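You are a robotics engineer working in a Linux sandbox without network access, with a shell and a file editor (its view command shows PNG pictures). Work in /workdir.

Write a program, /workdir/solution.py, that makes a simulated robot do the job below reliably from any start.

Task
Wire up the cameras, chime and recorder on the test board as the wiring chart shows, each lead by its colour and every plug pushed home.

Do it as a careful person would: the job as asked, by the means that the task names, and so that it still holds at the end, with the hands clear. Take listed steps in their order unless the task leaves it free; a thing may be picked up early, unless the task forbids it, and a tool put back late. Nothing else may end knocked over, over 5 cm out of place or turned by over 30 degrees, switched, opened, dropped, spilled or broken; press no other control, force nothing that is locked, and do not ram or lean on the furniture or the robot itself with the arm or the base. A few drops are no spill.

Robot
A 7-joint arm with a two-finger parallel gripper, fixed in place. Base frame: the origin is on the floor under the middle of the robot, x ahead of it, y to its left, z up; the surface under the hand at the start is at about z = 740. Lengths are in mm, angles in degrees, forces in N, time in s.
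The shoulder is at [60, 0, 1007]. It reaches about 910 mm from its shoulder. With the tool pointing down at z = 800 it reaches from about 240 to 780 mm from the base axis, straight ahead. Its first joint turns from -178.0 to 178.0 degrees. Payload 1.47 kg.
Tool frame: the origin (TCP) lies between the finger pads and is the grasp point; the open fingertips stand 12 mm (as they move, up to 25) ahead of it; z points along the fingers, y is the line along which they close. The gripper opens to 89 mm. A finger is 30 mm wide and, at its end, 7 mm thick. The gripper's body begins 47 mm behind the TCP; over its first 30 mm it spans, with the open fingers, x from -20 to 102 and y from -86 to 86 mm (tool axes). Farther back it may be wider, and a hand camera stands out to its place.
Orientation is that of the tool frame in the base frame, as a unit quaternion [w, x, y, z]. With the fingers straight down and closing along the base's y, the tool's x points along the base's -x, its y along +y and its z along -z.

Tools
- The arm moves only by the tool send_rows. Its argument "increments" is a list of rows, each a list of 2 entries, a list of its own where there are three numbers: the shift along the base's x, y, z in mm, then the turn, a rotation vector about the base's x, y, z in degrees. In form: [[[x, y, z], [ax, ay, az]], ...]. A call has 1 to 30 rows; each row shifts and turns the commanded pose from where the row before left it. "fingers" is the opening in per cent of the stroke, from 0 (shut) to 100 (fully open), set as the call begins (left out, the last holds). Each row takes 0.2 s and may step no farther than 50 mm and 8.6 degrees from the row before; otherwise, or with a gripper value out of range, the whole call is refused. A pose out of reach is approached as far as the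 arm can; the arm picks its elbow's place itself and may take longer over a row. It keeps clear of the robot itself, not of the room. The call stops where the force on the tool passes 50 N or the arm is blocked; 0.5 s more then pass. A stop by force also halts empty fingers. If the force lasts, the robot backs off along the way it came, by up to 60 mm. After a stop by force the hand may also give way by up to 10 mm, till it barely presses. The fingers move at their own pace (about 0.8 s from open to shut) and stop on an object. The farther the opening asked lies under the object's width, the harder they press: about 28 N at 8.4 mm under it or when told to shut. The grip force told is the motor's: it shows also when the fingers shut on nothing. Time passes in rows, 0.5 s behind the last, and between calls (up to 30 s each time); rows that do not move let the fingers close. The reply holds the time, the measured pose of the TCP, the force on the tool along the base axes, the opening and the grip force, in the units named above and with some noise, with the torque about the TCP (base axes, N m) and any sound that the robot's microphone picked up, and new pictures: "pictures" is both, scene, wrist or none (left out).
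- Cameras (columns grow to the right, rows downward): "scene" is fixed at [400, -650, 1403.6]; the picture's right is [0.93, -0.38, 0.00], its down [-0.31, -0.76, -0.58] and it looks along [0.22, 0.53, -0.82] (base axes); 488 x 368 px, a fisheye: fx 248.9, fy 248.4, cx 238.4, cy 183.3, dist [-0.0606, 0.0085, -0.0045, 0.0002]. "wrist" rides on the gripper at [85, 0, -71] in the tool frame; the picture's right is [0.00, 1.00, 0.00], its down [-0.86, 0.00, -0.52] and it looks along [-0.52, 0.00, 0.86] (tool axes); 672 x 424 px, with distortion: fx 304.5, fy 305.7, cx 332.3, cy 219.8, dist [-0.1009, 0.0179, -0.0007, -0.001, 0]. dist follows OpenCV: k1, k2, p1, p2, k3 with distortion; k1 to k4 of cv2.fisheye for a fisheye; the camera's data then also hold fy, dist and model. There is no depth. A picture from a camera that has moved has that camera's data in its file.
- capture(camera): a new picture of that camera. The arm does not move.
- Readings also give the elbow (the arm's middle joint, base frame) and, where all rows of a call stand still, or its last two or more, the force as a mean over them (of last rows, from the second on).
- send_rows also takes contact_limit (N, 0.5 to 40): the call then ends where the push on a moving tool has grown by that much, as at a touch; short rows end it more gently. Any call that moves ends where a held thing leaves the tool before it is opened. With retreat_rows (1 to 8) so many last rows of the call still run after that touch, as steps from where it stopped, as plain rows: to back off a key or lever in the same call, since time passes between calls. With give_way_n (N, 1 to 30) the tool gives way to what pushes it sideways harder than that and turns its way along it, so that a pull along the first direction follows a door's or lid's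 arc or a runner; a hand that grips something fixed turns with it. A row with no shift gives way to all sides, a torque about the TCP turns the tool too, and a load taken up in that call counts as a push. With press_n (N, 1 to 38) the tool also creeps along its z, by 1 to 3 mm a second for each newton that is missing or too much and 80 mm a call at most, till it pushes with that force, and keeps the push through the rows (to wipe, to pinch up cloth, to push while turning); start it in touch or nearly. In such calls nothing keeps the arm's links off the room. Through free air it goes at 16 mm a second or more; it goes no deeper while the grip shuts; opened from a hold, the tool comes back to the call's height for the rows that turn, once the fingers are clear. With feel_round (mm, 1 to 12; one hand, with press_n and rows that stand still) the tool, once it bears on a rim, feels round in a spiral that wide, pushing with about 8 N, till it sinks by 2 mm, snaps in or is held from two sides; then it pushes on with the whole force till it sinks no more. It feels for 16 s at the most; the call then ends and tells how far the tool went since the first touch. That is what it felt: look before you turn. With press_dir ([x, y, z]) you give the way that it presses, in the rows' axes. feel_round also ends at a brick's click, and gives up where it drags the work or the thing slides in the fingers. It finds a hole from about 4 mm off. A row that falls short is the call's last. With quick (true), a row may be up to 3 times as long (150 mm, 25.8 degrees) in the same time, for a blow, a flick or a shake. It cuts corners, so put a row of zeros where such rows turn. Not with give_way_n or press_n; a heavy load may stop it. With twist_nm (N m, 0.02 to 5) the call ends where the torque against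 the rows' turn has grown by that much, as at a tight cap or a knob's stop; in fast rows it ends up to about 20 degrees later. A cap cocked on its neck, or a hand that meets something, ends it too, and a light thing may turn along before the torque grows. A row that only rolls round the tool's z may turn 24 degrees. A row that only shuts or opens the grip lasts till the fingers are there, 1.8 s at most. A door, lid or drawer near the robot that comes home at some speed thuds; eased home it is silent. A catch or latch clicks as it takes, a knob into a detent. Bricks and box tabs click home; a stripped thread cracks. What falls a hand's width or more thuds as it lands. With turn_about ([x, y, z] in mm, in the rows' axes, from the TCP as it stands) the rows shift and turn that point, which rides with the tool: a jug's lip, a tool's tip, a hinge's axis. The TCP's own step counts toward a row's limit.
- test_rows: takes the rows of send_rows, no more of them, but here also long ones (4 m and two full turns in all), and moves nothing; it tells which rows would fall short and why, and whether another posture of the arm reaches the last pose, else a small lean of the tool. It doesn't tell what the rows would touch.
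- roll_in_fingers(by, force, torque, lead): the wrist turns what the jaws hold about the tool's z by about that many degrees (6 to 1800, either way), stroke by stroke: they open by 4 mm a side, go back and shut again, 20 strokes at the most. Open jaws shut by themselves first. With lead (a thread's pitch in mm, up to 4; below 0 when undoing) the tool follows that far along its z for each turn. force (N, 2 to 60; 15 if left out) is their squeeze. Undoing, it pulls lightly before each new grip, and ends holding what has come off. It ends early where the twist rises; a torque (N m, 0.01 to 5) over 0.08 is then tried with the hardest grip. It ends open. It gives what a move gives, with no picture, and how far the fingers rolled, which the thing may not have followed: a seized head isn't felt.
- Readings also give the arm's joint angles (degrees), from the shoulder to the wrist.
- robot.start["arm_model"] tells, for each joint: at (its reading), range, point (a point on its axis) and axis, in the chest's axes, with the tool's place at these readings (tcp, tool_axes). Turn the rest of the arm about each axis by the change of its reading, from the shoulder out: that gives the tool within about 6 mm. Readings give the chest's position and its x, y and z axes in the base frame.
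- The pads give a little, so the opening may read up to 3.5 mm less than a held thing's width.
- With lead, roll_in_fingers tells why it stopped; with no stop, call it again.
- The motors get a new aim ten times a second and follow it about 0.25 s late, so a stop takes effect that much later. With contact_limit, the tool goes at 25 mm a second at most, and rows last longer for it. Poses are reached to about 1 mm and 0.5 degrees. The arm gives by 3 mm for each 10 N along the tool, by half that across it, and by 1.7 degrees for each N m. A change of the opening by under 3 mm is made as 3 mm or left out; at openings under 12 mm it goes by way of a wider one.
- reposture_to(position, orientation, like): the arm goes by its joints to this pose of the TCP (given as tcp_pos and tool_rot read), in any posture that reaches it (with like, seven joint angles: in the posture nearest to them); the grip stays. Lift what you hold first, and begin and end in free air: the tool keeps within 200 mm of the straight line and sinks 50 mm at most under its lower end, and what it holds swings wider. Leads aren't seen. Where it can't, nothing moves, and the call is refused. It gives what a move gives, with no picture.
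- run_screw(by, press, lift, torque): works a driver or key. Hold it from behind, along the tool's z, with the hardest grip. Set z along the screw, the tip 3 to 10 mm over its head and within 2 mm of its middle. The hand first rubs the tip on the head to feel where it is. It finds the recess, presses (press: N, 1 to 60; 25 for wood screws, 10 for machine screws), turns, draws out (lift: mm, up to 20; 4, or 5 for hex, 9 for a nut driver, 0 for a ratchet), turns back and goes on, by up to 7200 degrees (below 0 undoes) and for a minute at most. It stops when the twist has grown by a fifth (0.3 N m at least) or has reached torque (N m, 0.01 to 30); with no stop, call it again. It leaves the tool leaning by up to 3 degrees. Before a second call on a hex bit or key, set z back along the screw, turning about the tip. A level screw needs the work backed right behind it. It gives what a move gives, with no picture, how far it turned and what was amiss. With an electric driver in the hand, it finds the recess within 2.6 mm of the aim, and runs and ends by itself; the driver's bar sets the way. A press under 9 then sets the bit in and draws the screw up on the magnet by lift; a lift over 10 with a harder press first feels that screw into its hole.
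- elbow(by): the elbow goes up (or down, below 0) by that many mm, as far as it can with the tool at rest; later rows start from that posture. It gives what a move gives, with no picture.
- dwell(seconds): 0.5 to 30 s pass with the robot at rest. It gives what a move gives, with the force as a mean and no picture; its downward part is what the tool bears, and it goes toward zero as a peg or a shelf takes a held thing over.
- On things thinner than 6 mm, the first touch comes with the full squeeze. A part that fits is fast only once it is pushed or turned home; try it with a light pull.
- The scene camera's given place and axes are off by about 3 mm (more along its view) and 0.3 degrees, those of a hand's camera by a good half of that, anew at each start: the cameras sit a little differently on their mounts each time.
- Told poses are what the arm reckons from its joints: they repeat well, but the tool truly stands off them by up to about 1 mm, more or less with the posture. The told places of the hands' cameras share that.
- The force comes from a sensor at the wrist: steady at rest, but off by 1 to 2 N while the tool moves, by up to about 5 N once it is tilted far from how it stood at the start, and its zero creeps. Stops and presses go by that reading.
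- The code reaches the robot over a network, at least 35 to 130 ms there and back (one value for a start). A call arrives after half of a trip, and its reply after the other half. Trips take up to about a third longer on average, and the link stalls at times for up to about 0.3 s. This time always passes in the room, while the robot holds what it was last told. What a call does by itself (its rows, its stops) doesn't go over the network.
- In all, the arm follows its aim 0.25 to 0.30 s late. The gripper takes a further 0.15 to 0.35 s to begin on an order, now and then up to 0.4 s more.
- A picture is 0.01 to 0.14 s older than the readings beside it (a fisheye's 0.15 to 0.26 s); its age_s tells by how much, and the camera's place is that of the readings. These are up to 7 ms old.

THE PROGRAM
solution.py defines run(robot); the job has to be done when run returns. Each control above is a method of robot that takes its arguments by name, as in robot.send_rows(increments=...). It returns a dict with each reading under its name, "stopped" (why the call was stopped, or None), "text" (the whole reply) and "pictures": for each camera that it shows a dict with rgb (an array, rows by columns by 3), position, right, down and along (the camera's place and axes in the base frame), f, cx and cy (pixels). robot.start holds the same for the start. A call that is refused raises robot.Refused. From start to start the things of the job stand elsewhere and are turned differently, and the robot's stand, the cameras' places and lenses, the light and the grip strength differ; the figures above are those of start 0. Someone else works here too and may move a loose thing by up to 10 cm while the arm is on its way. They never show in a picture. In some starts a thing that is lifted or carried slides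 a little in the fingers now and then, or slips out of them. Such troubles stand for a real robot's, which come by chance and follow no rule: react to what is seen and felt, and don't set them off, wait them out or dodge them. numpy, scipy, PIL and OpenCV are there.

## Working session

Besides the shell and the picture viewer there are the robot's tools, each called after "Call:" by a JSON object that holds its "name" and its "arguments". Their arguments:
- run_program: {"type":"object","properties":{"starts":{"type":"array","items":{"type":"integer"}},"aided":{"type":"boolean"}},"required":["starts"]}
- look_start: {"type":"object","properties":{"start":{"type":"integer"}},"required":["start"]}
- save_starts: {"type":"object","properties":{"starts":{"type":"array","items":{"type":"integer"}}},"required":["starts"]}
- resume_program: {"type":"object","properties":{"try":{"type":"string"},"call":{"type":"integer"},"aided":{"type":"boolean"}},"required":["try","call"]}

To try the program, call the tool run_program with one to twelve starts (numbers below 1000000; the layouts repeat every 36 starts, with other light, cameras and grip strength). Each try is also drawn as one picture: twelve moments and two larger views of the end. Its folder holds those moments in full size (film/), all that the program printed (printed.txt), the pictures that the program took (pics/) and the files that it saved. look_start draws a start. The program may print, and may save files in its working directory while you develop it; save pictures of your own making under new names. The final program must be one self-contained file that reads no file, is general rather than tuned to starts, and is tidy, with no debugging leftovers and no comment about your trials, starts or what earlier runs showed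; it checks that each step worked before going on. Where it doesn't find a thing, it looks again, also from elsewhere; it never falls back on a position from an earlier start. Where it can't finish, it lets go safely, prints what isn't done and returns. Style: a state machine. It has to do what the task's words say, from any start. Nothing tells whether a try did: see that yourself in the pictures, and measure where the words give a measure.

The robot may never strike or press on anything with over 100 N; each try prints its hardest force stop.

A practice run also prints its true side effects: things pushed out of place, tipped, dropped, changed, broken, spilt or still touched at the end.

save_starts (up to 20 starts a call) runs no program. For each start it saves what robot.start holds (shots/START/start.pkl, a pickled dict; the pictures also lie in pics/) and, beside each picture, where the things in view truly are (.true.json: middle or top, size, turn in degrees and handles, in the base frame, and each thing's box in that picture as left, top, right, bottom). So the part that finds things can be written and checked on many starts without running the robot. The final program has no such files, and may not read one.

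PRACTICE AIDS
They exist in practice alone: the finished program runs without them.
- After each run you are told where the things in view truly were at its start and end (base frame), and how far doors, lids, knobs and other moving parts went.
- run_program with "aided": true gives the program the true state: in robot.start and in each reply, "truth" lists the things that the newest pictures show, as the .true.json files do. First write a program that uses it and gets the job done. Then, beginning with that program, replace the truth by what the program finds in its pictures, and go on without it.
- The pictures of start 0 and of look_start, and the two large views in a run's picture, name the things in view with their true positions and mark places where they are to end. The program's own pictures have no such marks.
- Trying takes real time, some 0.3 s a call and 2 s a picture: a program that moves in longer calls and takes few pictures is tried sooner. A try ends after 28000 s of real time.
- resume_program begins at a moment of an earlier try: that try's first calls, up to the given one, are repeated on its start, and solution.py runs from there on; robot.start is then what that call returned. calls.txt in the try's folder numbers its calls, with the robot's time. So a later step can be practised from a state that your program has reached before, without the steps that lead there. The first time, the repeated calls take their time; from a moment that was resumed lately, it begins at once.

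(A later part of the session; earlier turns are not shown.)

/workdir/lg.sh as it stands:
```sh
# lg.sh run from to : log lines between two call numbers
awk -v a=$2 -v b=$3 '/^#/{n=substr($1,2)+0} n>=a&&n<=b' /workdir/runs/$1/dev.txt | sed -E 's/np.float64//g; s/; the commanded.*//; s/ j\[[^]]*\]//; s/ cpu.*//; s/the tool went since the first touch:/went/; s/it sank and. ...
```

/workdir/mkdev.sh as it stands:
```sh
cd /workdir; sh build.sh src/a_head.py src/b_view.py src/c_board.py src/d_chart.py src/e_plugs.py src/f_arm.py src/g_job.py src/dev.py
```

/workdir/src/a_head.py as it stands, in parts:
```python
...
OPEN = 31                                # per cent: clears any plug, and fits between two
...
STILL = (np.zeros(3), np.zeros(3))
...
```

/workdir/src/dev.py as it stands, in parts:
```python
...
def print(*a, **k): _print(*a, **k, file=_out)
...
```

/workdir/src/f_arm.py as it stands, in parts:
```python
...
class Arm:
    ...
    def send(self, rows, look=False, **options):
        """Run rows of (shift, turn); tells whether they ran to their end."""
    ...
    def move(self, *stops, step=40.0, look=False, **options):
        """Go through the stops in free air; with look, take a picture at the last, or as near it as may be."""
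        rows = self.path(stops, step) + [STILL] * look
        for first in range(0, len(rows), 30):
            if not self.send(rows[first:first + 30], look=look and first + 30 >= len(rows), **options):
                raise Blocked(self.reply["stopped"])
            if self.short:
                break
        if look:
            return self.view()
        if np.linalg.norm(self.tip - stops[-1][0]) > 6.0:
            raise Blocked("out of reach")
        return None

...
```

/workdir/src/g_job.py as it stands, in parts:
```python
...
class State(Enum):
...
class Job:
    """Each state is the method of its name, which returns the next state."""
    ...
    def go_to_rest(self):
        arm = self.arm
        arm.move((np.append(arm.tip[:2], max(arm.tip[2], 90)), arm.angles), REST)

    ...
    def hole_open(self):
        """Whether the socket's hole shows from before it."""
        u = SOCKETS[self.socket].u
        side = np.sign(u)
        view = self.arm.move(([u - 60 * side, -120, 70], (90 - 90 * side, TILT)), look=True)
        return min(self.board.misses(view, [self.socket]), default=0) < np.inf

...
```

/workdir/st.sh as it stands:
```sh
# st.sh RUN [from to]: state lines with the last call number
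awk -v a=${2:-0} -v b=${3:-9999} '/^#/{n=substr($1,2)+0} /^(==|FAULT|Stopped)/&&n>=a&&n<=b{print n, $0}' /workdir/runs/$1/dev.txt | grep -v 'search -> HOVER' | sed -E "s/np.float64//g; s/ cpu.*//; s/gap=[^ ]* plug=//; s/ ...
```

Call:
{"name": "run_program", "arguments": {"starts": [408,403,304,305,35,24,25,302,413,416,418,420], "aided": true}}

```text
start 408: the program ran to its end; ended at 132 s after 62 calls; force stops 0; side effects: none; picture: runs/026_start408/film.png
truly, at the start (base frame, mm): black lead middle [307.0, 507.0, 750.0]; black usb plug middle [237.0, 600.0, 752.0], turned 47.0 degrees; black small usb plug middle [210.0, 571.0, 752.0], turned 47.0 degrees; white lead middle [252.0, 449.0, 750.0]; white usb plug middle [182.0, 542.0, 752.0], turned 47.0 degrees; white small usb plug middle [155.0, 513.0, 752.0], turned 47.0 degrees; red lead middle [460.0, 306.0, 750.0]; red usb plug middle [391.0, 399.0, 752.0], turned 47.0 degrees; red round plug middle [364.0, 370.0, 753.0], turned 47.0 degrees; blue lead middle [669.0, 164.0, 751.0]; blue network plug middle [598.0, 259.0, 754.0], turned 47.0 degrees; blue network plug middle [571.0, 229.0, 754.0], turned 47.0 degrees; yellow lead middle [614.0, 106.0, 751.0]; yellow network plug middle [543.0, 200.0, 754.0], turned 47.0 degrees; yellow network plug middle [516.0, 171.0, 754.0], turned 47.0 degrees
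truly, at the end (base frame, mm): black lead middle [309.0, 511.0, 750.0]; black usb plug middle [240.0, 604.0, 752.0], turned 46.0 degrees; black small usb plug middle [212.0, 575.0, 752.0], turned 47.0 degrees; white lead middle [254.0, 453.0, 750.0]; white usb plug middle [185.0, 546.0, 752.0], turned 47.0 degrees; white small usb plug middle [157.0, 517.0, 752.0], turned 46.0 degrees; red lead middle [462.0, 309.0, 750.0]; red usb plug middle [393.0, 403.0, 752.0], turned 46.0 degrees; red round plug middle [365.0, 374.0, 754.0], turned 46.0 degrees; blue lead middle [670.0, 165.0, 751.0]; blue network plug middle [599.0, 261.0, 754.0], turned 46.0 degrees; blue network plug middle [572.0, 232.0, 754.0], turned 46.0 degrees; yellow lead middle [614.0, 107.0, 751.0]; yellow network plug middle [544.0, 203.0, 754.0], turned 46.0 degrees; yellow network plug middle [516.0, 174.0, 754.0], turned 46.0 degrees; test board middle [491.0, 385.0, 799.0], turned -44.0 degrees
wired 0 {'find_board': 6, 'recover': 6} unwind 0 short 0

start 403: the program ran to its end; ended at 130 s after 62 calls; force stops 0; side effects: none; picture: runs/026_start403/film.png
truly, at the start (base frame, mm): black lead middle [225.0, 428.0, 750.0]; black usb plug middle [158.0, 523.0, 752.0], turned 45.0 degrees; white lead middle [168.0, 372.0, 750.0]; white usb plug middle [101.0, 467.0, 752.0], turned 45.0 degrees; white small usb plug middle [73.0, 439.0, 752.0], turned 45.0 degrees; red lead middle [372.0, 222.0, 750.0]; red usb plug middle [306.0, 317.0, 752.0], turned 45.0 degrees; red round plug middle [277.0, 289.0, 753.0], turned 45.0 degrees; blue lead middle [576.0, 73.0, 751.0]; blue network plug middle [508.0, 170.0, 754.0], turned 45.0 degrees; blue network plug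 middle [479.0, 142.0, 754.0], turned 45.0 degrees; yellow lead middle [518.0, 16.0, 751.0]; yellow network plug middle [451.0, 113.0, 754.0], turned 45.0 degrees; yellow network plug middle [422.0, 85.0, 754.0], turned 45.0 degrees; test board middle [403.0, 297.0, 799.0], turned -45.0 degrees
truly, at the end (base frame, mm): black lead middle [242.0, 447.0, 750.0]; black usb plug middle [177.0, 543.0, 752.0], turned 45.0 degrees; black small usb plug middle [148.0, 515.0, 752.0], turned 45.0 degrees; white lead middle [184.0, 392.0, 750.0]; white usb plug middle [119.0, 488.0, 752.0], turned 45.0 degrees; white small usb plug middle [90.0, 460.0, 752.0], turned 45.0 degrees; red lead middle [386.0, 239.0, 750.0]; red usb plug middle [322.0, 336.0, 752.0], turned 44.0 degrees; red round plug middle [292.0, 309.0, 754.0], turned 43.0 degrees; blue lead middle [586.0, 85.0, 751.0]; blue network plug middle [520.0, 184.0, 754.0], turned 43.0 degrees; blue network plug middle [491.0, 157.0, 754.0], turned 43.0 degrees; yellow lead middle [528.0, 30.0, 751.0]; yellow network plug middle [462.0, 129.0, 754.0], turned 43.0 degrees; yellow network plug middle [433.0, 101.0, 754.0], turned 43.0 degrees; test board middle [419.0, 314.0, 799.0], turned -47.0 degrees
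wired 0 {'find_board': 6, 'recover': 6} unwind 0 short 0

start 304: the program ran to its end; ended at 136 s after 62 calls; force stops 0; side effects: none; picture: runs/026_start304/film.png
truly, at the start (base frame, mm): black lead middle [262.0, 618.0, 750.0]; white lead middle [203.0, 563.0, 750.0]; red lead middle [404.0, 408.0, 750.0]; red usb plug middle [340.0, 506.0, 752.0], turned 43.0 degrees; red round plug middle [311.0, 478.0, 753.0], turned 43.0 degrees; blue lead middle [603.0, 254.0, 751.0]; blue network plug middle [538.0, 353.0, 754.0], turned 43.0 degrees; blue network plug middle [509.0, 325.0, 754.0], turned 43.0 degrees; yellow lead middle [545.0, 199.0, 751.0]; yellow network plug middle [480.0, 298.0, 754.0], turned 43.0 degrees; yellow network plug middle [451.0, 271.0, 754.0], turned 43.0 degrees; test board middle [436.0, 483.0, 799.0], turned -47.0 degrees
truly, at the end (base frame, mm): black lead middle [272.0, 630.0, 750.0]; black usb plug middle [208.0, 727.0, 752.0], turned 44.0 degrees; black small usb plug middle [179.0, 700.0, 752.0], turned 43.0 degrees; white lead middle [213.0, 576.0, 750.0]; white usb plug middle [149.0, 673.0, 752.0], turned 44.0 degrees; white small usb plug middle [120.0, 646.0, 752.0], turned 43.0 degrees; red lead middle [412.0, 419.0, 750.0]; red usb plug middle [350.0, 518.0, 752.0], turned 43.0 degrees; red round plug middle [320.0, 491.0, 754.0], turned 42.0 degrees; blue lead middle [610.0, 263.0, 751.0]; blue network plug middle [546.0, 363.0, 754.0], turned 43.0 degrees; blue network plug middle [517.0, 336.0, 754.0], turned 42.0 degrees; yellow lead middle [551.0, 209.0, 751.0]; yellow network plug middle [487.0, 309.0, 754.0], turned 43.0 degrees; yellow network plug middle [458.0,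 281.0, 754.0], turned 42.0 degrees; test board middle [447.0, 495.0, 799.0], turned -47.0 degrees
wired 0 {'find_board': 6, 'recover': 6} unwind 0 short 0

start 305: the program ran to its end; ended at 134 s after 60 calls; force stops 0; side effects: none; picture: runs/026_start305/film.png
truly, at the start (base frame, mm): black lead middle [325.0, 535.0, 750.0]; black usb plug middle [259.0, 631.0, 752.0], turned 45.0 degrees; black small usb plug middle [231.0, 603.0, 752.0], turned 45.0 degrees; white lead middle [268.0, 479.0, 750.0]; white usb plug middle [202.0, 575.0, 752.0], turned 45.0 degrees; white small usb plug middle [174.0, 547.0, 752.0], turned 45.0 degrees; red lead middle [472.0, 329.0, 750.0]; red usb plug middle [406.0, 425.0, 752.0], turned 45.0 degrees; red round plug middle [378.0, 397.0, 753.0], turned 45.0 degrees; blue lead middle [676.0, 179.0, 751.0]; blue network plug middle [608.0, 277.0, 754.0], turned 45.0 degrees; blue network plug middle [579.0, 249.0, 754.0], turned 45.0 degrees; yellow lead middle [618.0, 123.0, 751.0]; yellow network plug middle [551.0, 221.0, 754.0], turned 45.0 degrees
truly, at the end (base frame, mm): black lead middle [344.0, 557.0, 750.0]; black usb plug middle [280.0, 653.0, 752.0], turned 44.0 degrees; black small usb plug middle [251.0, 626.0, 752.0], turned 44.0 degrees; white lead middle [286.0, 502.0, 750.0]; white usb plug middle [221.0, 598.0, 752.0], turned 44.0 degrees; white small usb plug middle [192.0, 570.0, 752.0], turned 44.0 degrees; red lead middle [487.0, 348.0, 750.0]; red usb plug middle [424.0, 446.0, 752.0], turned 43.0 degrees; red round plug middle [394.0, 418.0, 754.0], turned 43.0 degrees; blue lead middle [688.0, 195.0, 751.0]; blue network plug middle [622.0, 293.0, 754.0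], turned 43.0 degrees; blue network plug middle [593.0, 266.0, 754.0], turned 43.0 degrees; yellow lead middle [629.0, 140.0, 751.0]; yellow network plug middle [564.0, 238.0, 754.0], turned 43.0 degrees; yellow network plug middle [535.0, 211.0, 754.0], turned 43.0 degrees; test board middle [521.0, 424.0, 799.0], turned -47.0 degrees
wired 0 {'find_board': 6, 'recover': 6} unwind 0 short 0

start 35: the program ran to its end; ended at 127 s after 62 calls; force stops 0; side effects: none; picture: runs/026_start35/film.png
truly, at the start (base frame, mm): black lead middle [148.0, 505.0, 750.0]; black usb plug middle [80.0, 599.0, 752.0], turned 46.0 degrees; black small usb plug middle [52.0, 571.0, 752.0], turned 46.0 degrees; white lead middle [92.0, 448.0, 750.0]; white usb plug middle [24.0, 542.0, 752.0], turned 46.0 degrees; white small usb plug middle [-4.0, 513.0, 752.0], turned 46.0 degrees; red lead middle [299.0, 302.0, 750.0]; red usb plug middle [231.0, 396.0, 752.0], turned 46.0 degrees; red round plug middle [203.0, 368.0, 753.0], turned 46.0 degrees; blue lead middle [506.0, 157.0, 751.0]; blue network plug middle [436.0, 253.0, 754.0], turned 46.0 degrees; blue network plug middle [408.0, 224.0, 754.0], turned 46.0 degrees; yellow lead middle [450.0, 100.0, 751.0]; yellow network plug middle [380.0, 196.0, 754.0], turned 46.0 degrees; yellow network plug middle [352.0, 167.0, 754.0], turned 46.0 degrees; test board middle [329.0, 378.0, 799.0], turned -44.0 degrees
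truly, at the end (base frame, mm): black lead middle [164.0, 526.0, 750.0]; black usb plug middle [98.0, 621.0, 752.0], turned 46.0 degrees; black small usb plug middle [69.0, 593.0, 752.0], turned 45.0 degrees; white lead middle [107.0, 470.0, 750.0]; white usb plug middle [40.0, 565.0, 752.0], turned 45.0 degrees; white small usb plug middle [12.0, 537.0, 752.0], turned 45.0 degrees; red lead middle [310.0, 319.0, 750.0]; red usb plug middle [245.0, 415.0, 752.0], turned 44.0 degrees; red round plug middle [216.0, 387.0, 754.0], turned 44.0 degrees; blue lead middle [513.0, 169.0, 751.0]; blue network plug middle [446.0, 266.0, 754.0], turned 44.0 degrees; blue network plug middle [417.0, 238.0, 754.0], turned 44.0 degrees; yellow lead middle [456.0, 113.0, 751.0]; yellow network plug middle [389.0, 210.0, 754.0], turned 45.0 degrees; yellow network plug middle [360.0, 182.0, 754.0], turned 44.0 degrees; test board middle [342.0, 395.0, 799.0], turned -46.0 degrees
wired 0 {'find_board': 6, 'recover': 6} unwind 0 short 0

start 24: the program ran to its end; ended at 133 s after 62 calls; force stops 0; side effects: none; picture: runs/026_start24/film.png
truly, at the start (base frame, mm): black lead middle [246.0, 436.0, 750.0]; black usb plug middle [180.0, 532.0, 752.0], turned 44.0 degrees; white lead middle [189.0, 380.0, 750.0]; white usb plug middle [123.0, 476.0, 752.0], turned 44.0 degrees; red lead middle [392.0, 229.0, 750.0]; red usb plug middle [326.0, 325.0, 752.0], turned 44.0 degrees; blue lead middle [594.0, 78.0, 751.0]; blue network plug middle [527.0, 176.0, 754.0], turned 44.0 degrees; blue network plug middle [499.0, 148.0, 754.0], turned 44.0 degrees; yellow lead middle [537.0, 23.0, 751.0]; yellow network plug middle [470.0, 120.0, 754.0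], turned 44.0 degrees; yellow network plug middle [441.0, 92.0, 754.0], turned 44.0 degrees
truly, at the end (base frame, mm): black lead middle [250.0, 440.0, 750.0]; black usb plug middle [183.0, 535.0, 752.0], turned 46.0 degrees; black small usb plug middle [155.0, 508.0, 752.0], turned 45.0 degrees; white lead middle [192.0, 385.0, 750.0]; white usb plug middle [126.0, 480.0, 752.0], turned 45.0 degrees; white small usb plug middle [98.0, 452.0, 752.0], turned 45.0 degrees; red lead middle [395.0, 233.0, 750.0]; red usb plug middle [330.0, 329.0, 752.0], turned 44.0 degrees; red round plug middle [301.0, 302.0, 754.0], turned 44.0 degrees; blue lead middle [597.0, 81.0, 751.0]; blue network plug middle [530.0, 179.0, 754.0], turned 44.0 degrees; blue network plug middle [501.0, 152.0, 754.0], turned 44.0 degrees; yellow lead middle [539.0, 26.0, 751.0]; yellow network plug middle [473.0, 124.0, 754.0], turned 44.0 degrees; yellow network plug middle [444.0, 96.0, 754.0], turned 44.0 degrees; test board middle [427.0, 308.0, 799.0], turned -46.0 degrees
wired 0 {'find_board': 6, 'recover': 6} unwind 0 short 0

start 25: the program ran to its end; ended at 130 s after 62 calls; force stops 0; side effects: none; picture: runs/026_start25/film.png
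truly, at the start (base frame, mm): black lead middle [223.0, 523.0, 750.0]; black usb plug middle [154.0, 617.0, 752.0], turned 46.0 degrees; black small usb plug middle [127.0, 588.0, 752.0], turned 46.0 degrees; white lead middle [167.0, 466.0, 750.0]; white usb plug middle [99.0, 560.0, 752.0], turned 46.0 degrees; white small usb plug middle [71.0, 531.0, 752.0], turned 46.0 degrees; red lead middle [374.0, 320.0, 750.0]; red usb plug middle [306.0, 414.0, 752.0], turned 46.0 degrees; red round plug middle [278.0, 386.0, 753.0], turned 46.0 degrees; blue lead middle [581.0, 175.0, 751.0]; blue network plug middle [511.0, 271.0, 754.0], turned 46.0 degrees; blue network plug middle [483.0, 242.0, 754.0], turned 46.0 degrees; yellow lead middle [525.0, 118.0, 751.0]; yellow network plug middle [456.0, 214.0, 754.0], turned 46.0 degrees; yellow network plug middle [428.0, 185.0, 754.0], turned 46.0 degrees; test board middle [404.0, 396.0, 799.0], turned -44.0 degrees
truly, at the end (base frame, mm): black lead middle [227.0, 529.0, 750.0]; black usb plug middle [158.0, 622.0, 752.0], turned 46.0 degrees; black small usb plug middle [131.0, 594.0, 752.0], turned 46.0 degrees; white lead middle [171.0, 472.0, 750.0]; white usb plug middle [102.0, 565.0, 752.0], turned 46.0 degrees; white small usb plug middle [75.0, 537.0, 752.0], turned 46.0 degrees; red lead middle [377.0, 325.0, 750.0]; red usb plug middle [310.0, 420.0, 752.0], turned 46.0 degrees; red round plug middle [281.0, 391.0, 754.0], turned 46.0 degrees; blue lead middle [583.0, 179.0, 751.0]; blue network plug middle [514.0, 275.0, 754.0], turned 45.0 degrees; blue network plug middle [486.0, 246.0, 754.0], turned 45.0 degrees; yellow lead middle [527.0, 122.0, 751.0]; yellow network plug middle [458.0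, 218.0, 754.0], turned 45.0 degrees; yellow network plug middle [430.0, 189.0, 754.0], turned 45.0 degrees; test board middle [407.0, 401.0, 799.0], turned -45.0 degrees
wired 0 {'find_board': 6, 'recover': 6} unwind 0 short 0

start 302: the program ran to its end; ended at 133 s after 62 calls; force stops 0; side effects: none; picture: runs/026_start302/film.png
truly, at the start (base frame, mm): black lead middle [334.0, 476.0, 750.0]; black usb plug middle [270.0, 573.0, 752.0], turned 43.0 degrees; black small usb plug middle [241.0, 545.0, 752.0], turned 43.0 degrees; white lead middle [275.0, 421.0, 750.0]; white usb plug middle [211.0, 518.0, 752.0], turned 43.0 degrees; white small usb plug middle [182.0, 490.0, 752.0], turned 43.0 degrees; red lead middle [476.0, 266.0, 750.0]; red usb plug middle [412.0, 363.0, 752.0], turned 43.0 degrees; red round plug middle [382.0, 336.0, 753.0], turned 43.0 degrees; blue lead middle [676.0, 112.0, 751.0]; blue network plug middle [610.0, 211.0, 754.0], turned 43.0 degrees; blue network plug middle [581.0, 183.0, 754.0], turned 43.0 degrees; yellow lead middle [617.0, 57.0, 751.0]; yellow network plug middle [552.0, 156.0, 754.0], turned 43.0 degrees; yellow network plug middle [523.0, 128.0, 754.0], turned 43.0 degrees
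truly, at the end (base frame, mm): black lead middle [345.0, 488.0, 750.0]; black usb plug middle [283.0, 586.0, 752.0], turned 43.0 degrees; black small usb plug middle [253.0, 559.0, 752.0], turned 43.0 degrees; white lead middle [286.0, 434.0, 750.0]; white usb plug middle [223.0, 532.0, 752.0], turned 43.0 degrees; white small usb plug middle [194.0, 505.0, 752.0], turned 43.0 degrees; red lead middle [484.0, 276.0, 750.0]; red usb plug middle [422.0, 375.0, 752.0], turned 42.0 degrees; red round plug middle [392.0, 348.0, 754.0], turned 42.0 degrees; blue lead middle [682.0, 119.0, 751.0]; blue network plug middle [618.0, 219.0, 754.0], turned 42.0 degrees; blue network plug middle [588.0, 192.0, 754.0], turned 42.0 degrees; yellow lead middle [622.0, 65.0, 751.0]; yellow network plug middle [559.0, 165.0, 754.0], turned 43.0 degrees; yellow network plug middle [529.0, 138.0, 754.0], turned 42.0 degrees; test board middle [519.0, 351.0, 799.0], turned -48.0 degrees
wired 0 {'find_board': 6, 'recover': 6} unwind 0 short 0

start 413: the program ran to its end; ended at 128 s after 57 calls; force stops 0; side effects: none; picture: runs/026_start413/film.png
truly, at the start (base frame, mm): black lead middle [325.0, 535.0, 750.0]; black usb plug middle [259.0, 631.0, 752.0], turned 45.0 degrees; black small usb plug middle [231.0, 603.0, 752.0], turned 45.0 degrees; white lead middle [268.0, 479.0, 750.0]; white usb plug middle [202.0, 575.0, 752.0], turned 45.0 degrees; white small usb plug middle [174.0, 547.0, 752.0], turned 45.0 degrees; red lead middle [472.0, 329.0, 750.0]; red usb plug middle [406.0, 425.0, 752.0], turned 45.0 degrees; red round plug middle [378.0, 397.0, 753.0], turned 45.0 degrees; blue lead middle [676.0, 179.0, 751.0]; blue network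 plug middle [608.0, 277.0, 754.0], turned 45.0 degrees; blue network plug middle [579.0, 249.0, 754.0], turned 45.0 degrees; yellow lead middle [618.0, 123.0, 751.0]; yellow network plug middle [551.0, 221.0, 754.0], turned 45.0 degrees; yellow network plug middle [522.0, 193.0, 754.0], turned 45.0 degrees; test board middle [503.0, 404.0, 799.0], turned -45.0 degrees
truly, at the end (base frame, mm): black lead middle [344.0, 557.0, 750.0]; black usb plug middle [279.0, 653.0, 752.0], turned 45.0 degrees; black small usb plug middle [251.0, 625.0, 752.0], turned 44.0 degrees; white lead middle [286.0, 502.0, 750.0]; white usb plug middle [221.0, 598.0, 752.0], turned 45.0 degrees; white small usb plug middle [192.0, 570.0, 752.0], turned 45.0 degrees; red lead middle [487.0, 348.0, 750.0]; red usb plug middle [424.0, 445.0, 752.0], turned 44.0 degrees; red round plug middle [394.0, 418.0, 754.0], turned 43.0 degrees; blue lead middle [688.0, 194.0, 751.0]; blue network plug middle [622.0, 293.0, 754.0], turned 43.0 degrees; blue network plug middle [593.0, 266.0, 754.0], turned 43.0 degrees; yellow lead middle [629.0, 139.0, 751.0]; yellow network plug middle [564.0, 238.0, 754.0], turned 43.0 degrees; yellow network plug middle [535.0, 211.0, 754.0], turned 43.0 degrees; test board middle [521.0, 424.0, 799.0], turned -47.0 degrees
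wired 0 {'find_board': 6, 'recover': 6} unwind 0 short 0

start 416: the program ran to its end; ended at 128 s after 62 calls; force stops 0; side effects: none; picture: runs/026_start416/film.png
truly, at the start (base frame, mm): black lead middle [267.0, 408.0, 750.0]; white lead middle [209.0, 352.0, 750.0]; red lead middle [411.0, 199.0, 750.0]; red usb plug middle [346.0, 296.0, 752.0], turned 44.0 degrees; red round plug middle [317.0, 268.0, 753.0], turned 44.0 degrees; blue lead middle [613.0, 48.0, 751.0]; blue network plug middle [546.0, 146.0, 754.0], turned 44.0 degrees; blue network plug middle [518.0, 118.0, 754.0], turned 44.0 degrees; yellow lead middle [555.0, -8.0, 751.0]; yellow network plug middle [489.0, 90.0, 754.0], turned 44.0 degrees; yellow network plug middle [460.0, 62.0, 754.0], turned 44.0 degrees
truly, at the end (base frame, mm): black lead middle [275.0, 416.0, 750.0]; black usb plug middle [210.0, 512.0, 752.0], turned 44.0 degrees; black small usb plug middle [181.0, 485.0, 752.0], turned 44.0 degrees; white lead middle [216.0, 361.0, 750.0]; white usb plug middle [152.0, 457.0, 752.0], turned 44.0 degrees; white small usb plug middle [123.0, 430.0, 752.0], turned 44.0 degrees; red lead middle [418.0, 207.0, 750.0]; red usb plug middle [354.0, 304.0, 752.0], turned 44.0 degrees; red round plug middle [324.0, 277.0, 754.0], turned 43.0 degrees; blue lead middle [618.0, 53.0, 751.0]; blue network plug middle [552.0, 152.0, 754.0], turned 43.0 degrees; blue network plug middle [523.0, 125.0, 754.0], turned 43.0 degrees; yellow lead middle [560.0, -1.0, 751.0]; yellow network plug middle [494.0, 97.0, 754.0], turned 43.0 degrees; yellow network plug middle [465.0, 70.0, 754.0], turned 43.0 degrees; test board middle [451.0, 282.0, 799.0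], turned -47.0 degrees
wired 0 {'find_board': 6, 'recover': 6} unwind 0 short 0

start 418: the program ran to its end; ended at 135 s after 62 calls; force stops 0; side effects: none; picture: runs/026_start418/film.png
truly, at the start (base frame, mm): black lead middle [300.0, 587.0, 750.0]; black usb plug middle [235.0, 683.0, 752.0], turned 44.0 degrees; black small usb plug middle [206.0, 655.0, 752.0], turned 44.0 degrees; white lead middle [243.0, 531.0, 750.0]; white usb plug middle [177.0, 627.0, 752.0], turned 44.0 degrees; white small usb plug middle [149.0, 599.0, 752.0], turned 44.0 degrees; red lead middle [446.0, 380.0, 750.0]; red usb plug middle [381.0, 476.0, 752.0], turned 44.0 degrees; red round plug middle [352.0, 448.0, 753.0], turned 44.0 degrees; blue lead middle [649.0, 229.0, 751.0]; blue network plug middle [582.0, 327.0, 754.0], turned 44.0 degrees; blue network plug middle [553.0, 299.0, 754.0], turned 44.0 degrees; yellow lead middle [591.0, 173.0, 751.0]; yellow network plug middle [524.0, 271.0, 754.0], turned 44.0 degrees; yellow network plug middle [496.0, 243.0, 754.0], turned 44.0 degrees
truly, at the end (base frame, mm): black lead middle [308.0, 595.0, 750.0]; black usb plug middle [242.0, 691.0, 752.0], turned 44.0 degrees; black small usb plug middle [213.0, 663.0, 752.0], turned 45.0 degrees; white lead middle [250.0, 540.0, 750.0]; white usb plug middle [185.0, 636.0, 752.0], turned 44.0 degrees; white small usb plug middle [156.0, 608.0, 752.0], turned 44.0 degrees; red lead middle [452.0, 387.0, 750.0]; red usb plug middle [387.0, 484.0, 752.0], turned 44.0 degrees; red round plug middle [358.0, 456.0, 754.0], turned 44.0 degrees; blue lead middle [653.0, 235.0, 751.0]; blue network plug middle [587.0, 333.0, 754.0], turned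 44.0 degrees; blue network plug middle [558.0, 305.0, 754.0], turned 44.0 degrees; yellow lead middle [595.0, 179.0, 751.0]; yellow network plug middle [529.0, 278.0, 754.0], turned 44.0 degrees; yellow network plug middle [501.0, 250.0, 754.0], turned 44.0 degrees; test board middle [484.0, 462.0, 799.0], turned -46.0 degrees
wired 0 {'find_board': 6, 'recover': 6} unwind 0 short 0

start 420: the program ran to its end; ended at 130 s after 62 calls; force stops 0; side effects: none; picture: runs/026_start420/film.png
truly, at the start (base frame, mm): black lead middle [246.0, 436.0, 750.0]; white lead middle [189.0, 380.0, 750.0]; red lead middle [392.0, 229.0, 750.0]; red usb plug middle [326.0, 325.0, 752.0], turned 44.0 degrees; red round plug middle [297.0, 297.0, 753.0], turned 44.0 degrees; blue lead middle [594.0, 78.0, 751.0]; blue network plug middle [527.0, 176.0, 754.0], turned 44.0 degrees; blue network plug middle [499.0, 148.0, 754.0], turned 44.0 degrees; yellow lead middle [537.0, 23.0, 751.0]; yellow network plug middle [470.0, 120.0, 754.0], turned 44.0 degrees; yellow network plug middle [441.0, 92.0, 754.0], turned 44.0 degrees; test board middle [423.0, 304.0, 799.0], turned -46.0 degrees
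truly, at the end (base frame, mm): black lead middle [250.0, 441.0, 750.0]; black usb plug middle [184.0, 537.0, 752.0], turned 45.0 degrees; black small usb plug middle [156.0, 509.0, 752.0], turned 45.0 degrees; white lead middle [192.0, 385.0, 750.0]; white usb plug middle [127.0, 481.0, 752.0], turned 44.0 degrees; white small usb plug middle [98.0, 453.0, 752.0], turned 45.0 degrees; red lead middle [395.0, 233.0, 750.0]; red usb plug middle [330.0, 330.0, 752.0], turned 44.0 degrees; red round plug middle [301.0, 302.0, 754.0], turned 44.0 degrees; blue lead middle [597.0, 81.0, 751.0]; blue network plug middle [530.0, 180.0, 754.0], turned 44.0 degrees; blue network plug middle [501.0, 152.0, 754.0], turned 44.0 degrees; yellow lead middle [539.0, 26.0, 751.0]; yellow network plug middle [473.0, 124.0, 754.0], turned 44.0 degrees; yellow network plug middle [444.0, 96.0, 754.0], turned 44.0 degrees; test board middle [427.0, 308.0, 799.0], turned -46.0 degrees
wired 0 {'find_board': 6, 'recover': 6} unwind 0 short 0
```

```bash
cd /workdir; head -16 runs/026_start420/dev.txt | cut -c1-200
```

```text
#1 t5 find_board:747 F[445.5, 151.1, 379.6] A[18.7, 35.9, 0.1] w0.0 f[0, 0, 0] j[16, -42, 4, 137, 3, 48, 1] PIC
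#2 t8 look_over:735 F[-0.5, -93.4, 350.1] A[90.2, 31.2, 0.0] w0.0 f[0, 0, 0] j[30, -33, 6, 134, 10, 48, -12] PIC
== find_board -> BRACE None sNone gap=None plug=None tilt=None cpu2.0
#3 t13 brace:761 F[-30.0, -34.5, 20.0] A[90.1, 12.0, -0.3] w0.0 f[0, 0, 0] j[31, 16, 12, 134, -10, 19, 8]
#4 t15 brace:762 F[-29.8, -9.4, 19.2] A[90.1, 11.5, -0.3] w0.0 f[0, -2, 1] j[31, 20, 12, 128, -11, 21, 8] row 11: LIM; the commanded pose now lies on the row's line, as far along as the tool got
#5 t17 press:578 F[-29.7, -9.4, 19.3] A[90.0, 11.0, -0.1] w0.0 f[1, -17, 6] j[31, 20, 12, 127, -10, 22, 8]
#6 t18 press:578 F[-29.8, -9.4, 19.4] A[90.0, 10.5, -0.1] w0.0 f[1, -26, 10] j[31, 20, 12, 127, -10, 23, 8]
#7 t20 press:578 F[-29.8, -9.3, 19.5] A[90.0, 10.2, -0.1] w0.0 f[1, -30, 12] j[31, 21, 12, 126, -10, 24, 8]
#8 t21 brace:766 F[-30.5, -40.5, 75.1] A[90.2, 13.8, 0.1] w0.0 f[0, 0, 0] j[28, 7, 16, 136, -4, 24, 3]
Stopped in BRACE: out of reach
#9 t23 let_go:718 F[-30.3, -40.2, 74.8] A[90.1, 13.8, 0.1] w28.1 f[0, 0, 0] j[28, 7, 16, 136, -4, 24, 3]
#10 t24 recover:1074 F[-29.8, -64.7, 75.5] A[90.1, 13.8, 0.1] w28.1 f[0, 0, 0] j[27, 2, 17, 141, -1, 23, 1]
== recover -> FIND_BOARD None sNone gap=None plug=None tilt=None cpu0.0
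#11 t27 find_board:747 F[-13.3, -111.8, 380.4] A[83.2, 35.8, 0.1] w0.0 f[0, 0, 0] j[28, -40, 11, 136, 8, 48, -2] PIC
#12 t29 look_over:735 F[0.7, -93.0, 349.7] A[90.1, 30.9, -0.3] w0.0 f[0, 0, 0] j[30, -32, 7, 133, 9, 48, -11] PIC
== find_board -> BRACE None sNone gap=None plug=None tilt=None cpu2.2
```

```bash
cd /workdir; sed -i 's/        if np.linalg.norm(self.tip - stops\[-1\]\[0\]) > 6.0:/        if self.short and np.linalg.norm(self.tip - stops[-1][0]) > 3.0:/' src/f_arm.py; grep -n "self.short" src/f_arm.py; cat > src/variants.py <<'E'
class DevJob(Job):
    def search(self):
        if len(self.wired) >= 1: return State.INSPECT if not self.second_round else State.FINISH
        return Job.search(self)
    def inspect(self):
        self.second_round = True
        return Job.inspect(self)
    def check(self):
        r = Job.check(self); print('HOLE OPEN', self.hole_open()); self.socket = 2; print('HOLE OPEN (2)', self.hole_open()); self.socket = 3
        return r
    def mind_elbow(self):
        if not self.wired and self.wiring is None:
            self.go_to_rest(); self.robot.elbow(by=-120); self.arm.send([STILL])
        Job.mind_elbow(self)
E
sh mkdev.sh
```

```text
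75:        astray = self.reply["stopped"] or self.short or "press_n" in options or np.linalg.norm(tcp - self.aim) > 4.0
104:            if self.short:
108:        if self.short and np.linalg.norm(self.tip - stops[-1][0]) > 3.0:
```

Call:
{"name": "run_program", "arguments": {"starts": [304,25], "aided": true}}

```text
start 304: the program ran to its end; ended at 195 s after 72 calls; force stops 0; side effects: none; picture: runs/027_start304/film.png
truly, at the start (base frame, mm): black lead middle [262.0, 618.0, 750.0]; white lead middle [203.0, 563.0, 750.0]; red lead middle [404.0, 408.0, 750.0]; red usb plug middle [340.0, 506.0, 752.0], turned 43.0 degrees; red round plug middle [311.0, 478.0, 753.0], turned 43.0 degrees; blue lead middle [603.0, 254.0, 751.0]; blue network plug middle [538.0, 353.0, 754.0], turned 43.0 degrees; blue network plug middle [509.0, 325.0, 754.0], turned 43.0 degrees; yellow lead middle [545.0, 199.0, 751.0]; yellow network plug middle [480.0, 298.0, 754.0], turned 43.0 degrees; yellow network plug middle [451.0, 271.0, 754.0], turned 43.0 degrees; test board middle [436.0, 483.0, 799.0], turned -47.0 degrees
truly, at the end (base frame, mm): black lead middle [339.0, 586.0, 759.0]; black usb plug middle [443.0, 579.0, 786.0], turned -45.0 degrees; black small usb plug middle [196.0, 679.0, 752.0], turned 50.0 degrees; white lead middle [219.0, 568.0, 750.0]; white usb plug middle [152.0, 663.0, 752.0], turned 46.0 degrees; white small usb plug middle [124.0, 635.0, 752.0], turned 45.0 degrees; red lead middle [425.0, 418.0, 750.0]; red usb plug middle [358.0, 509.0, 752.0], turned 49.0 degrees; red round plug middle [329.0, 487.0, 754.0], turned 44.0 degrees; blue lead middle [627.0, 270.0, 751.0]; blue network plug middle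 [560.0, 367.0, 754.0], turned 44.0 degrees; blue network plug middle [531.0, 339.0, 754.0], turned 44.0 degrees; yellow lead middle [570.0, 213.0, 751.0]; yellow network plug middle [503.0, 311.0, 754.0], turned 44.0 degrees; yellow network plug middle [474.0, 283.0, 754.0], turned 44.0 degrees; test board middle [457.0, 496.0, 799.0], turned -45.0 degrees
wired 1 {'find_board': 1, 'hover': 1, 'grasp': 1} unwind 1 short 0

start 25: the program ran to its end; ended at 193 s after 72 calls; force stops 0; side effects: none; picture: runs/027_start25/film.png
truly, at the start (base frame, mm): black lead middle [223.0, 523.0, 750.0]; black usb plug middle [154.0, 617.0, 752.0], turned 46.0 degrees; black small usb plug middle [127.0, 588.0, 752.0], turned 46.0 degrees; white lead middle [167.0, 466.0, 750.0]; white usb plug middle [99.0, 560.0, 752.0], turned 46.0 degrees; white small usb plug middle [71.0, 531.0, 752.0], turned 46.0 degrees; red lead middle [374.0, 320.0, 750.0]; red usb plug middle [306.0, 414.0, 752.0], turned 46.0 degrees; red round plug middle [278.0, 386.0, 753.0], turned 46.0 degrees; blue lead middle [581.0, 175.0, 751.0]; blue network plug middle [511.0, 271.0, 754.0], turned 46.0 degrees; blue network plug middle [483.0, 242.0, 754.0], turned 46.0 degrees; yellow lead middle [525.0, 118.0, 751.0]; yellow network plug middle [456.0, 214.0, 754.0], turned 46.0 degrees; yellow network plug middle [428.0, 185.0, 754.0], turned 46.0 degrees; test board middle [404.0, 396.0, 799.0], turned -44.0 degrees
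truly, at the end (base frame, mm): black lead middle [281.0, 489.0, 758.0]; black usb plug middle [395.0, 486.0, 786.0], turned -45.0 degrees; black small usb plug middle [142.0, 589.0, 752.0], turned 48.0 degrees; white lead middle [171.0, 475.0, 750.0]; white usb plug middle [104.0, 569.0, 752.0], turned 46.0 degrees; white small usb plug middle [76.0, 541.0, 752.0], turned 46.0 degrees; red lead middle [377.0, 327.0, 750.0]; red usb plug middle [311.0, 423.0, 753.0], turned 44.0 degrees; red round plug middle [282.0, 394.0, 754.0], turned 45.0 degrees; blue lead middle [582.0, 179.0, 751.0]; blue network plug middle [513.0, 276.0, 754.0], turned 45.0 degrees; blue network plug middle [485.0, 248.0, 754.0], turned 45.0 degrees; yellow lead middle [525.0, 122.0, 751.0]; yellow network plug middle [457.0, 219.0, 754.0], turned 45.0 degrees; yellow network plug middle [429.0, 191.0, 754.0], turned 45.0 degrees; test board middle [408.0, 403.0, 799.0], turned -45.0 degrees
wired 1 {'find_board': 1, 'hover': 1, 'grasp': 1} unwind 2 short 0
```

```bash
cd /workdir; sed -E 's/np.float64//g; s/; the commanded.*//' runs/027_start304/dev.txt | cut -c1-170 | sed -n '4,90p' | grep -v sweep; grep -B1 -A1 unwind runs/027_start25/dev.txt | cut -c1-200; grep HOLE runs/027_start25/dev.txt
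```

```text
#3 t12 go_to_rest:722 F[-0.2, -140.0, 259.8] A[90.0, 12.0, -0.2] w0.0 f[0, 0, 0] j[22, 1, 33, 109, -4, 59, 13]
#4 t14 mind_elbow:13 F[0.4, -139.9, 260.0] A[89.9, 12.1, -0.1] w0.0 f[1, 0, 0] j[-18, 57, 107, 104, -63, 89, 50]
#5 t15 mind_elbow:13 F[0.1, -140.2, 259.8] A[90.0, 12.0, -0.2] w0.0 f[0, 0, 0] j[-17, 57, 107, 104, -63, 89, 50]
#6 t16 go_to_rest:722 F[-0.1, -140.2, 259.8] A[90.0, 12.0, -0.2] w0.0 f[0, 0, 0] j[-17, 57, 107, 104, -63, 89, 50]
#7 t19 unwind:595 F[0.5, -140.4, 260.2] A[90.0, 12.1, -0.2] w0.0 f[0, 0, 0] j[46, 0, 8, 109, -3, 59, 13]
#8 t22 brace:761 F[-30.4, -34.2, 20.2] A[90.0, 11.9, 0.2] w0.0 f[0, 0, 0] j[52, 37, 4, 98, -8, 33, 18]
#9 t25 brace:762 F[-30.5, -6.0, 18.8] A[90.0, 11.5, 0.2] w0.0 f[0, 0, 0] j[51, 42, 4, 89, -8, 37, 17] row 11: LIM
#10 t26 press:578 F[-30.6, 1.9, 18.9] A[89.9, 11.0, 0.0] w0.0 f[2, -18, 5] j[51, 44, 4, 86, -8, 40, 16]
#11 t28 press:578 F[-30.6, 1.8, 19.0] A[89.9, 10.6, 0.0] w0.0 f[3, -25, 8] j[51, 45, 4, 85, -8, 40, 16]
#12 t29 press:578 F[-30.6, 1.8, 19.1] A[89.9, 10.2, 0.0] w0.0 f[4, -30, 11] j[51, 45, 4, 84, -8, 41, 16]
#13 t30 brace:766 F[-30.6, -31.3, 75.4] A[89.9, 13.7, 0.0] w0.0 f[0, 0, 0] j[51, 31, 4, 98, -8, 37, 18]
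#14 t34 brace:761 F[233.3, -34.7, 18.9] A[90.0, 12.1, 0.0] w0.0 f[0, 0, 0] j[26, 40, 5, 93, -1, 35, -12]
#15 t36 brace:762 F[233.8, -17.7, 19.0] A[89.9, 11.4, -0.1] w0.0 f[0, 0, 0] j[27, 44, 5, 87, -2, 38, -12] row 8: LIM
#16 t38 press:578 F[234.4, -6.6, 18.4] A[89.9, 11.4, -0.1] w0.0 f[1, -7, 2] j[27, 46, 5, 83, -2, 40, -12]
#17 t39 press:578 F[235.6, 1.5, 18.3] A[89.8, 11.0, 0.0] w0.0 f[1, -14, 4] j[27, 48, 5, 79, -2, 42, -11]
#18 t40 press:578 F[235.6, 1.6, 18.5] A[89.9, 10.2, 0.0] w0.0 f[-1, -30, 10] j[28, 49, 5, 78, -2, 44, -11]
#19 t42 brace:766 F[233.1, -31.6, 74.2] A[90.0, 13.9, -0.3] w0.0 f[0, 0, 0] j[25, 35, 6, 93, -1, 39, -12]
#20 t47 brace:761 F[-204.4, -35.4, 20.7] A[90.2, 11.8, 0.1] w0.0 f[0, 0, 0] j[66, 52, 5, 73, -12, 46, 34]
#21 t49 brace:762 F[-204.7, -14.4, 20.5] A[90.2, 11.3, -0.0] w0.0 f[1, -2, 2] j[66, 57, 5, 63, -12, 51, 32] row 9: LIM
#22 t51 press:578 F[-204.8, -14.3, 20.5] A[90.2, 11.0, 0.1] w0.0 f[5, -15, 5] j[65, 57, 6, 62, -12, 51, 31]
#23 t52 press:578 F[-204.8, -14.2, 20.6] A[90.3, 10.5, 0.0] w0.0 f[7, -24, 9] j[65, 58, 6, 61, -12, 53, 31]
#24 t54 press:578 F[-204.8, -14.3, 20.7] A[90.3, 10.1, -0.1] w0.0 f[8, -30, 10] j[65, 58, 6, 60, -11, 54, 31]
#25 t55 brace:766 F[-204.8, -48.4, 75.2] A[90.1, 13.8, 0.5] w0.0 f[0, 0, 0] j[66, 43, 5, 79, -13, 46, 35]
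#26 t58 look_over:735 F[0.6, -93.5, 350.8] A[90.1, 30.9, -0.1] w0.0 f[0, 0, 0] j[52, -2, 2, 106, -8, 46, 15] PIC
== brace -> READ_CHART None sNone gap=None plug=None tilt=None cpu1.1
#27 t62 read_chart:775 F[30.6, -129.7, 260.0] A[179.5, 28.3, -38.1] w0.0 f[0, 0, 0] j[59, -5, -19, 126, 55, 37, -144] PIC
== read_chart -> SURVEY None sNone gap=None plug=None tilt=None cpu0.1
#28 t66 survey:791 F[-205.9, -120.1, 149.5] A[90.2, 11.8, -0.3] w0.0 f[0, 0, 0] j[73, 25, -1, 94, -7, 51, 31]
#29 t68 feel_floor:782 F[-205.4, -45.3, 14.2] A[89.8, 12.0, -0.2] w28.1 f[1, 0, 0] j[70, 49, -1, 78, -7, 42, 29]
#30 t71 feel_floor:783 F[-205.3, -45.1, 3.0] A[89.8, 12.0, -0.2] w28.1 f[0, -1, 0] j[70, 50, -1, 78, -7, 41, 29] row 8: LIM
#31 t72 feel_floor:785 F[-205.0, -60.0, 70.0] A[89.9, 12.0, 0.2] w28.1 f[0, 0, 0] j[70, 41, 0, 82, -7, 46, 29]
#32 t75 survey:794 F[-204.8, -119.9, 70.5] A[0.2, 12.1, -0.1] w28.1 f[0, 0, 0] j[87, 46, -18, 72, 3, 69, 117] PIC
#33 t77 survey:794 F[35.7, -120.4, 70.0] A[0.2, 12.1, -0.1] w28.1 f[0, 0, 0] j[75, 31, -26, 100, 1, 53, 96] PIC
#34 t79 survey:794 F[245.7, -119.2, 70.5] A[0.0, 12.2, 0.3] w28.1 f[0, 0, 0] j[55, 33, -27, 99, 4, 48, 74] PIC
#35 t83 feel_floor:782 F[234.6, -44.4, 14.0] A[89.9, 12.0, 0.4] w28.1 f[0, 0, 0] j[30, 42, 0, 91, 6, 36, -20]
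#36 t85 feel_floor:783 F[234.5, -44.7, 3.1] A[89.9, 12.0, 0.2] w28.1 f[0, 0, 0] j[30, 43, 0, 91, 6, 35, -20] row 7: LIM
#37 t86 feel_floor:785 F[235.1, -60.3, 69.2] A[89.9, 11.9, -0.1] w28.1 f[0, 0, 0] j[30, 34, 0, 95, 5, 40, -19]
#38 t90 survey:794 F[235.3, -120.1, 69.9] A[180.1, 12.0, -0.2] w28.1 f[0, 0, 0] j[8, 36, 22, 90, -2, 60, -109] PIC
#39 t92 survey:794 F[19.9, -120.0, 69.8] A[180.1, 11.9, -0.2] w28.1 f[0, 0, 0] j[22, 30, 27, 102, -2, 50, -88] PIC
#40 t94 survey:794 F[-224.8, -119.2, 69.2] A[180.3, 11.9, -0.1] w28.1 f[0, 0, 0] j[48, 40, 26, 88, -7, 50, -63] PIC
== survey -> SEARCH None sNone gap=None plug=None tilt=None cpu0.5
== search -> SEARCH None sNone gap=None plug=None tilt=None cpu32.6
== search -> HOVER black sNone gap=None plug=('USB', [-332.2, -78.4], (180.0), (0.95)) tilt=None cpu0.0
#47 t146 hover:865 F[-269.2, -78.4, 59.4] A[180.1, 12.1, 0.3] w28.1 f[0, 0, 0] j[50, 56, 36, 65, -21, 61, -55] PIC
== hover -> GRASP black s3 gap=None plug=('USB', [-331.3, -78.1], (180.4), (0.96)) tilt=None cpu1.6
#50 t149 grasp:921 F[-326.8, -79.1, 53.9] A[180.5, 4.0, 0.2] w28.1 f[0, 0, -1] j[71, 74, 28, 25, -24, 81, -54]
#51 t151 grasp:922 F[-326.8, -78.0, 15.4] A[180.4, 4.0, 0.0] w28.1 f[0, 0, 0] j[70, 74, 23, 32, -19, 74, -54]
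#52 t154 grasp:923 F[-325.9, -77.1, 0.9] A[180.4, 4.0, 0.0] w28.1 f[0, 0, 1] j[70, 75, 23, 32, -20, 73, -54] row 10: LIM
#53 t156 grasp:935 F[-326.2, -77.2, 1.2] A[180.4, 4.0, 0.0] w15.9 f[1, 0, 0] j[70, 75, 23, 32, -20, 73, -54]
#54 t157 grasp:938 F[-326.5, -77.8, 46.2] A[180.4, 4.0, 0.0] w15.9 f[0, 0, 0] j[71, 74, 23, 27, -19, 79, -54]
== grasp -> INSERT black s3 gap=None plug=('USB', [-331.3, -78.1], (180.4), (0.96)) tilt=4 cpu0.0
#55 t160 insert:1004 F[-68.2, -100.7, 45.1] A[90.1, 4.2, 0.2] w15.9 f[0, 0, 0] j[52, 33, 7, 98, -7, 45, 18]
#56 t164 insert:1008 F[-65.9, -29.5, 34.0] A[90.2, 4.2, 0.1] w15.9 f[0, 0, 0] j[52, 48, 6, 75, -7, 54, 15]
#57 t166 press:578 F[-66.8, -23.2, 34.7] A[89.8, 3.4, 0.1] w15.9 f[1, -10, 4] j[53, 50, 6, 71, -7, 56, 15]
#58 t168 press:578 F[-66.9, -22.0, 34.7] A[89.8, 3.5, 0.0] w15.9 f[1, -15, 5] j[53, 50, 6, 70, -7, 56, 15]
#59 t169 press:578 F[-67.0, -18.0, 34.6] A[90.1, 3.5, 0.0] w15.9 f[1, -22, 6] j[53, 51, 6, 68, -7, 57, 15] heard: snap
#60 t171 press:578 F[-66.9, -18.0, 34.1] A[90.2, 4.7, 0.2] w15.9 f[-2, -4, -3] j[53, 50, 6, 71, -7, 54, 15]
#61 t172 press:578 F[-66.8, -18.1, 34.3] A[90.3, 4.4, -0.2] w15.9 f[-2, -1, -5] j[53, 50, 6, 70, -7, 55, 15]
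#62 t175 let_go:718 F[-66.9, -18.1, 34.4] A[90.3, 4.3, -0.2] w27.3 f[0, 0, 0] j[53, 50, 6, 70, -7, 56, 15]
== insert -> CHECK black s3 gap=None plug=('USB', [-331.3, -78.1], (180.4), (0.96)) tilt=4 cpu0.1
#63 t176 check:1038 F[-65.7, -22.6, 76.4] A[89.8, 4.7, -0.2] w27.3 f[0, -1, 0] j[53, 46, 6, 72, -7, 59, 16]
#64 t177 check:1040 F[-65.8, -84.7, 77.7] A[89.7, 12.4, -0.0] w27.3 f[0, 0, 0] j[53, 28, 6, 103, -9, 37, 20] PIC
#65 t181 hole_open:1030 F[-6.7, -120.0, 72.3] A[179.8, 12.2, 0.3] w27.3 f[0, -1, 0] j[21, 32, 32, 101, -6, 51, -83] PIC
HOLE OPEN False
#66 t182 hole_open:1030 F[-44.3, -119.9, 71.8] A[179.8, 12.1, 0.4] w27.3 f[0, 0, 0] j[24, 33, 32, 100, -6, 50, -78] PIC
HOLE OPEN (2) True
== check -> SEARCH black s3 gap=-1.3 plug=('USB', [-331.3, -78.1], (180.4), (0.96)) tilt=4 cpu0.5
== search -> INSPECT black s3 gap=-1.3 plug=('USB', [-331.3, -78.1], (180.4), (0.96)) tilt=4 cpu0.0
#67 t185 inspect:1092 F[278.9, -85.0, 76.6] A[90.2, 11.9, -0.1] w27.3 f[0, 0, 0] j[19, 32, 7, 97, 0, 40, -21] PIC
#68 t187 inspect:1092 F[119.9, -84.7, 76.2] A[89.9, 12.0, -0.0] w27.3 f[0, 0, 0] j[33, 26, 8, 107, -4, 36, -2] PIC
#69 t189 inspect:1092 F[-50.3, -85.1, 75.7] A[89.9, 12.0, -0.0] w27.3 f[1, 0, 0] j[49, 28, 8, 104, -10, 37, 19] PIC
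#70 t192 inspect:1092 F[-255.3, -85.6, 75.6] A[89.9, 12.0, -0.0] w27.3 f[0, 0, 0] j[70, 42, 7, 80, -14, 48, 38] PIC
== inspect -> FINISH black s3 gap=-1.3 plug=('USB', [-331.3, -78.1], (180.4), (0.96)) tilt=4 cpu0.5
#71 t193 let_go:718 F[-254.9, -85.6, 75.7] A[89.9, 12.0, -0.0] w27.3 f[0, 0, 0] j[70, 42, 7, 80, -14, 48, 38]
#72 t195 go_to_rest:722 F[0.0, -140.3, 261.0] A[90.0, 12.1, 0.1] w27.3 f[0, 0, 0] j[48, 5, 5, 104, -2, 60, 9]
== finish -> DONE black s3 gap=-1.3 plug=('USB', [-331.3, -78.1], (180.4), (0.96)) tilt=4 cpu0.0
Not done: no plug is home in peephole camera, chime, charger A, charger C, recorder DC, recorder CAM A, recorder CAM B, turret camera, bullet camera
#6 t15 go_to_rest:722 F[0.1, -140.0, 259.8] A[89.8, 12.1, 0.1] w0.0 f[0, 0, 0] j[133, -48, -61, 123, -48, 77, 41]
#7 t17 unwind:595 F[-0.1, -140.2, 259.6] A[89.8, 12.1, 0.1] w0.0 f[0, 0, 0] j[49, -17, 1, 127, 0, 58, 4]
#8 t20 brace:761 F[-29.6, -34.7, 20.0] A[89.8, 12.1, 0.1] w0.0 f[0, 0, 0] j[49, 23, 3, 122, -6, 23, 11]
--
#28 t65 go_to_rest:722 F[-0.3, -139.2, 260.8] A[89.9, 12.2, 0.1] w0.0 f[0, 0, 0] j[47, -15, 4, 125, 0, 58, 6]
#29 t66 unwind:595 F[-0.3, -139.4, 260.3] A[90.0, 12.2, 0.1] w0.0 f[0, 0, 0] j[47, -15, 4, 125, 0, 58, 6]
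#30 t68 survey:791 F[-204.3, -119.1, 150.5] A[89.9, 12.0, 0.0] w0.0 f[0, 0, 0] j[56, 8, 19, 119, -12, 44, 38]
HOLE OPEN False
HOLE OPEN (2) True
```

```bash
cd /workdir; rm -f src/variants.py; sh mkdev.sh
```

```text
(no output)
```

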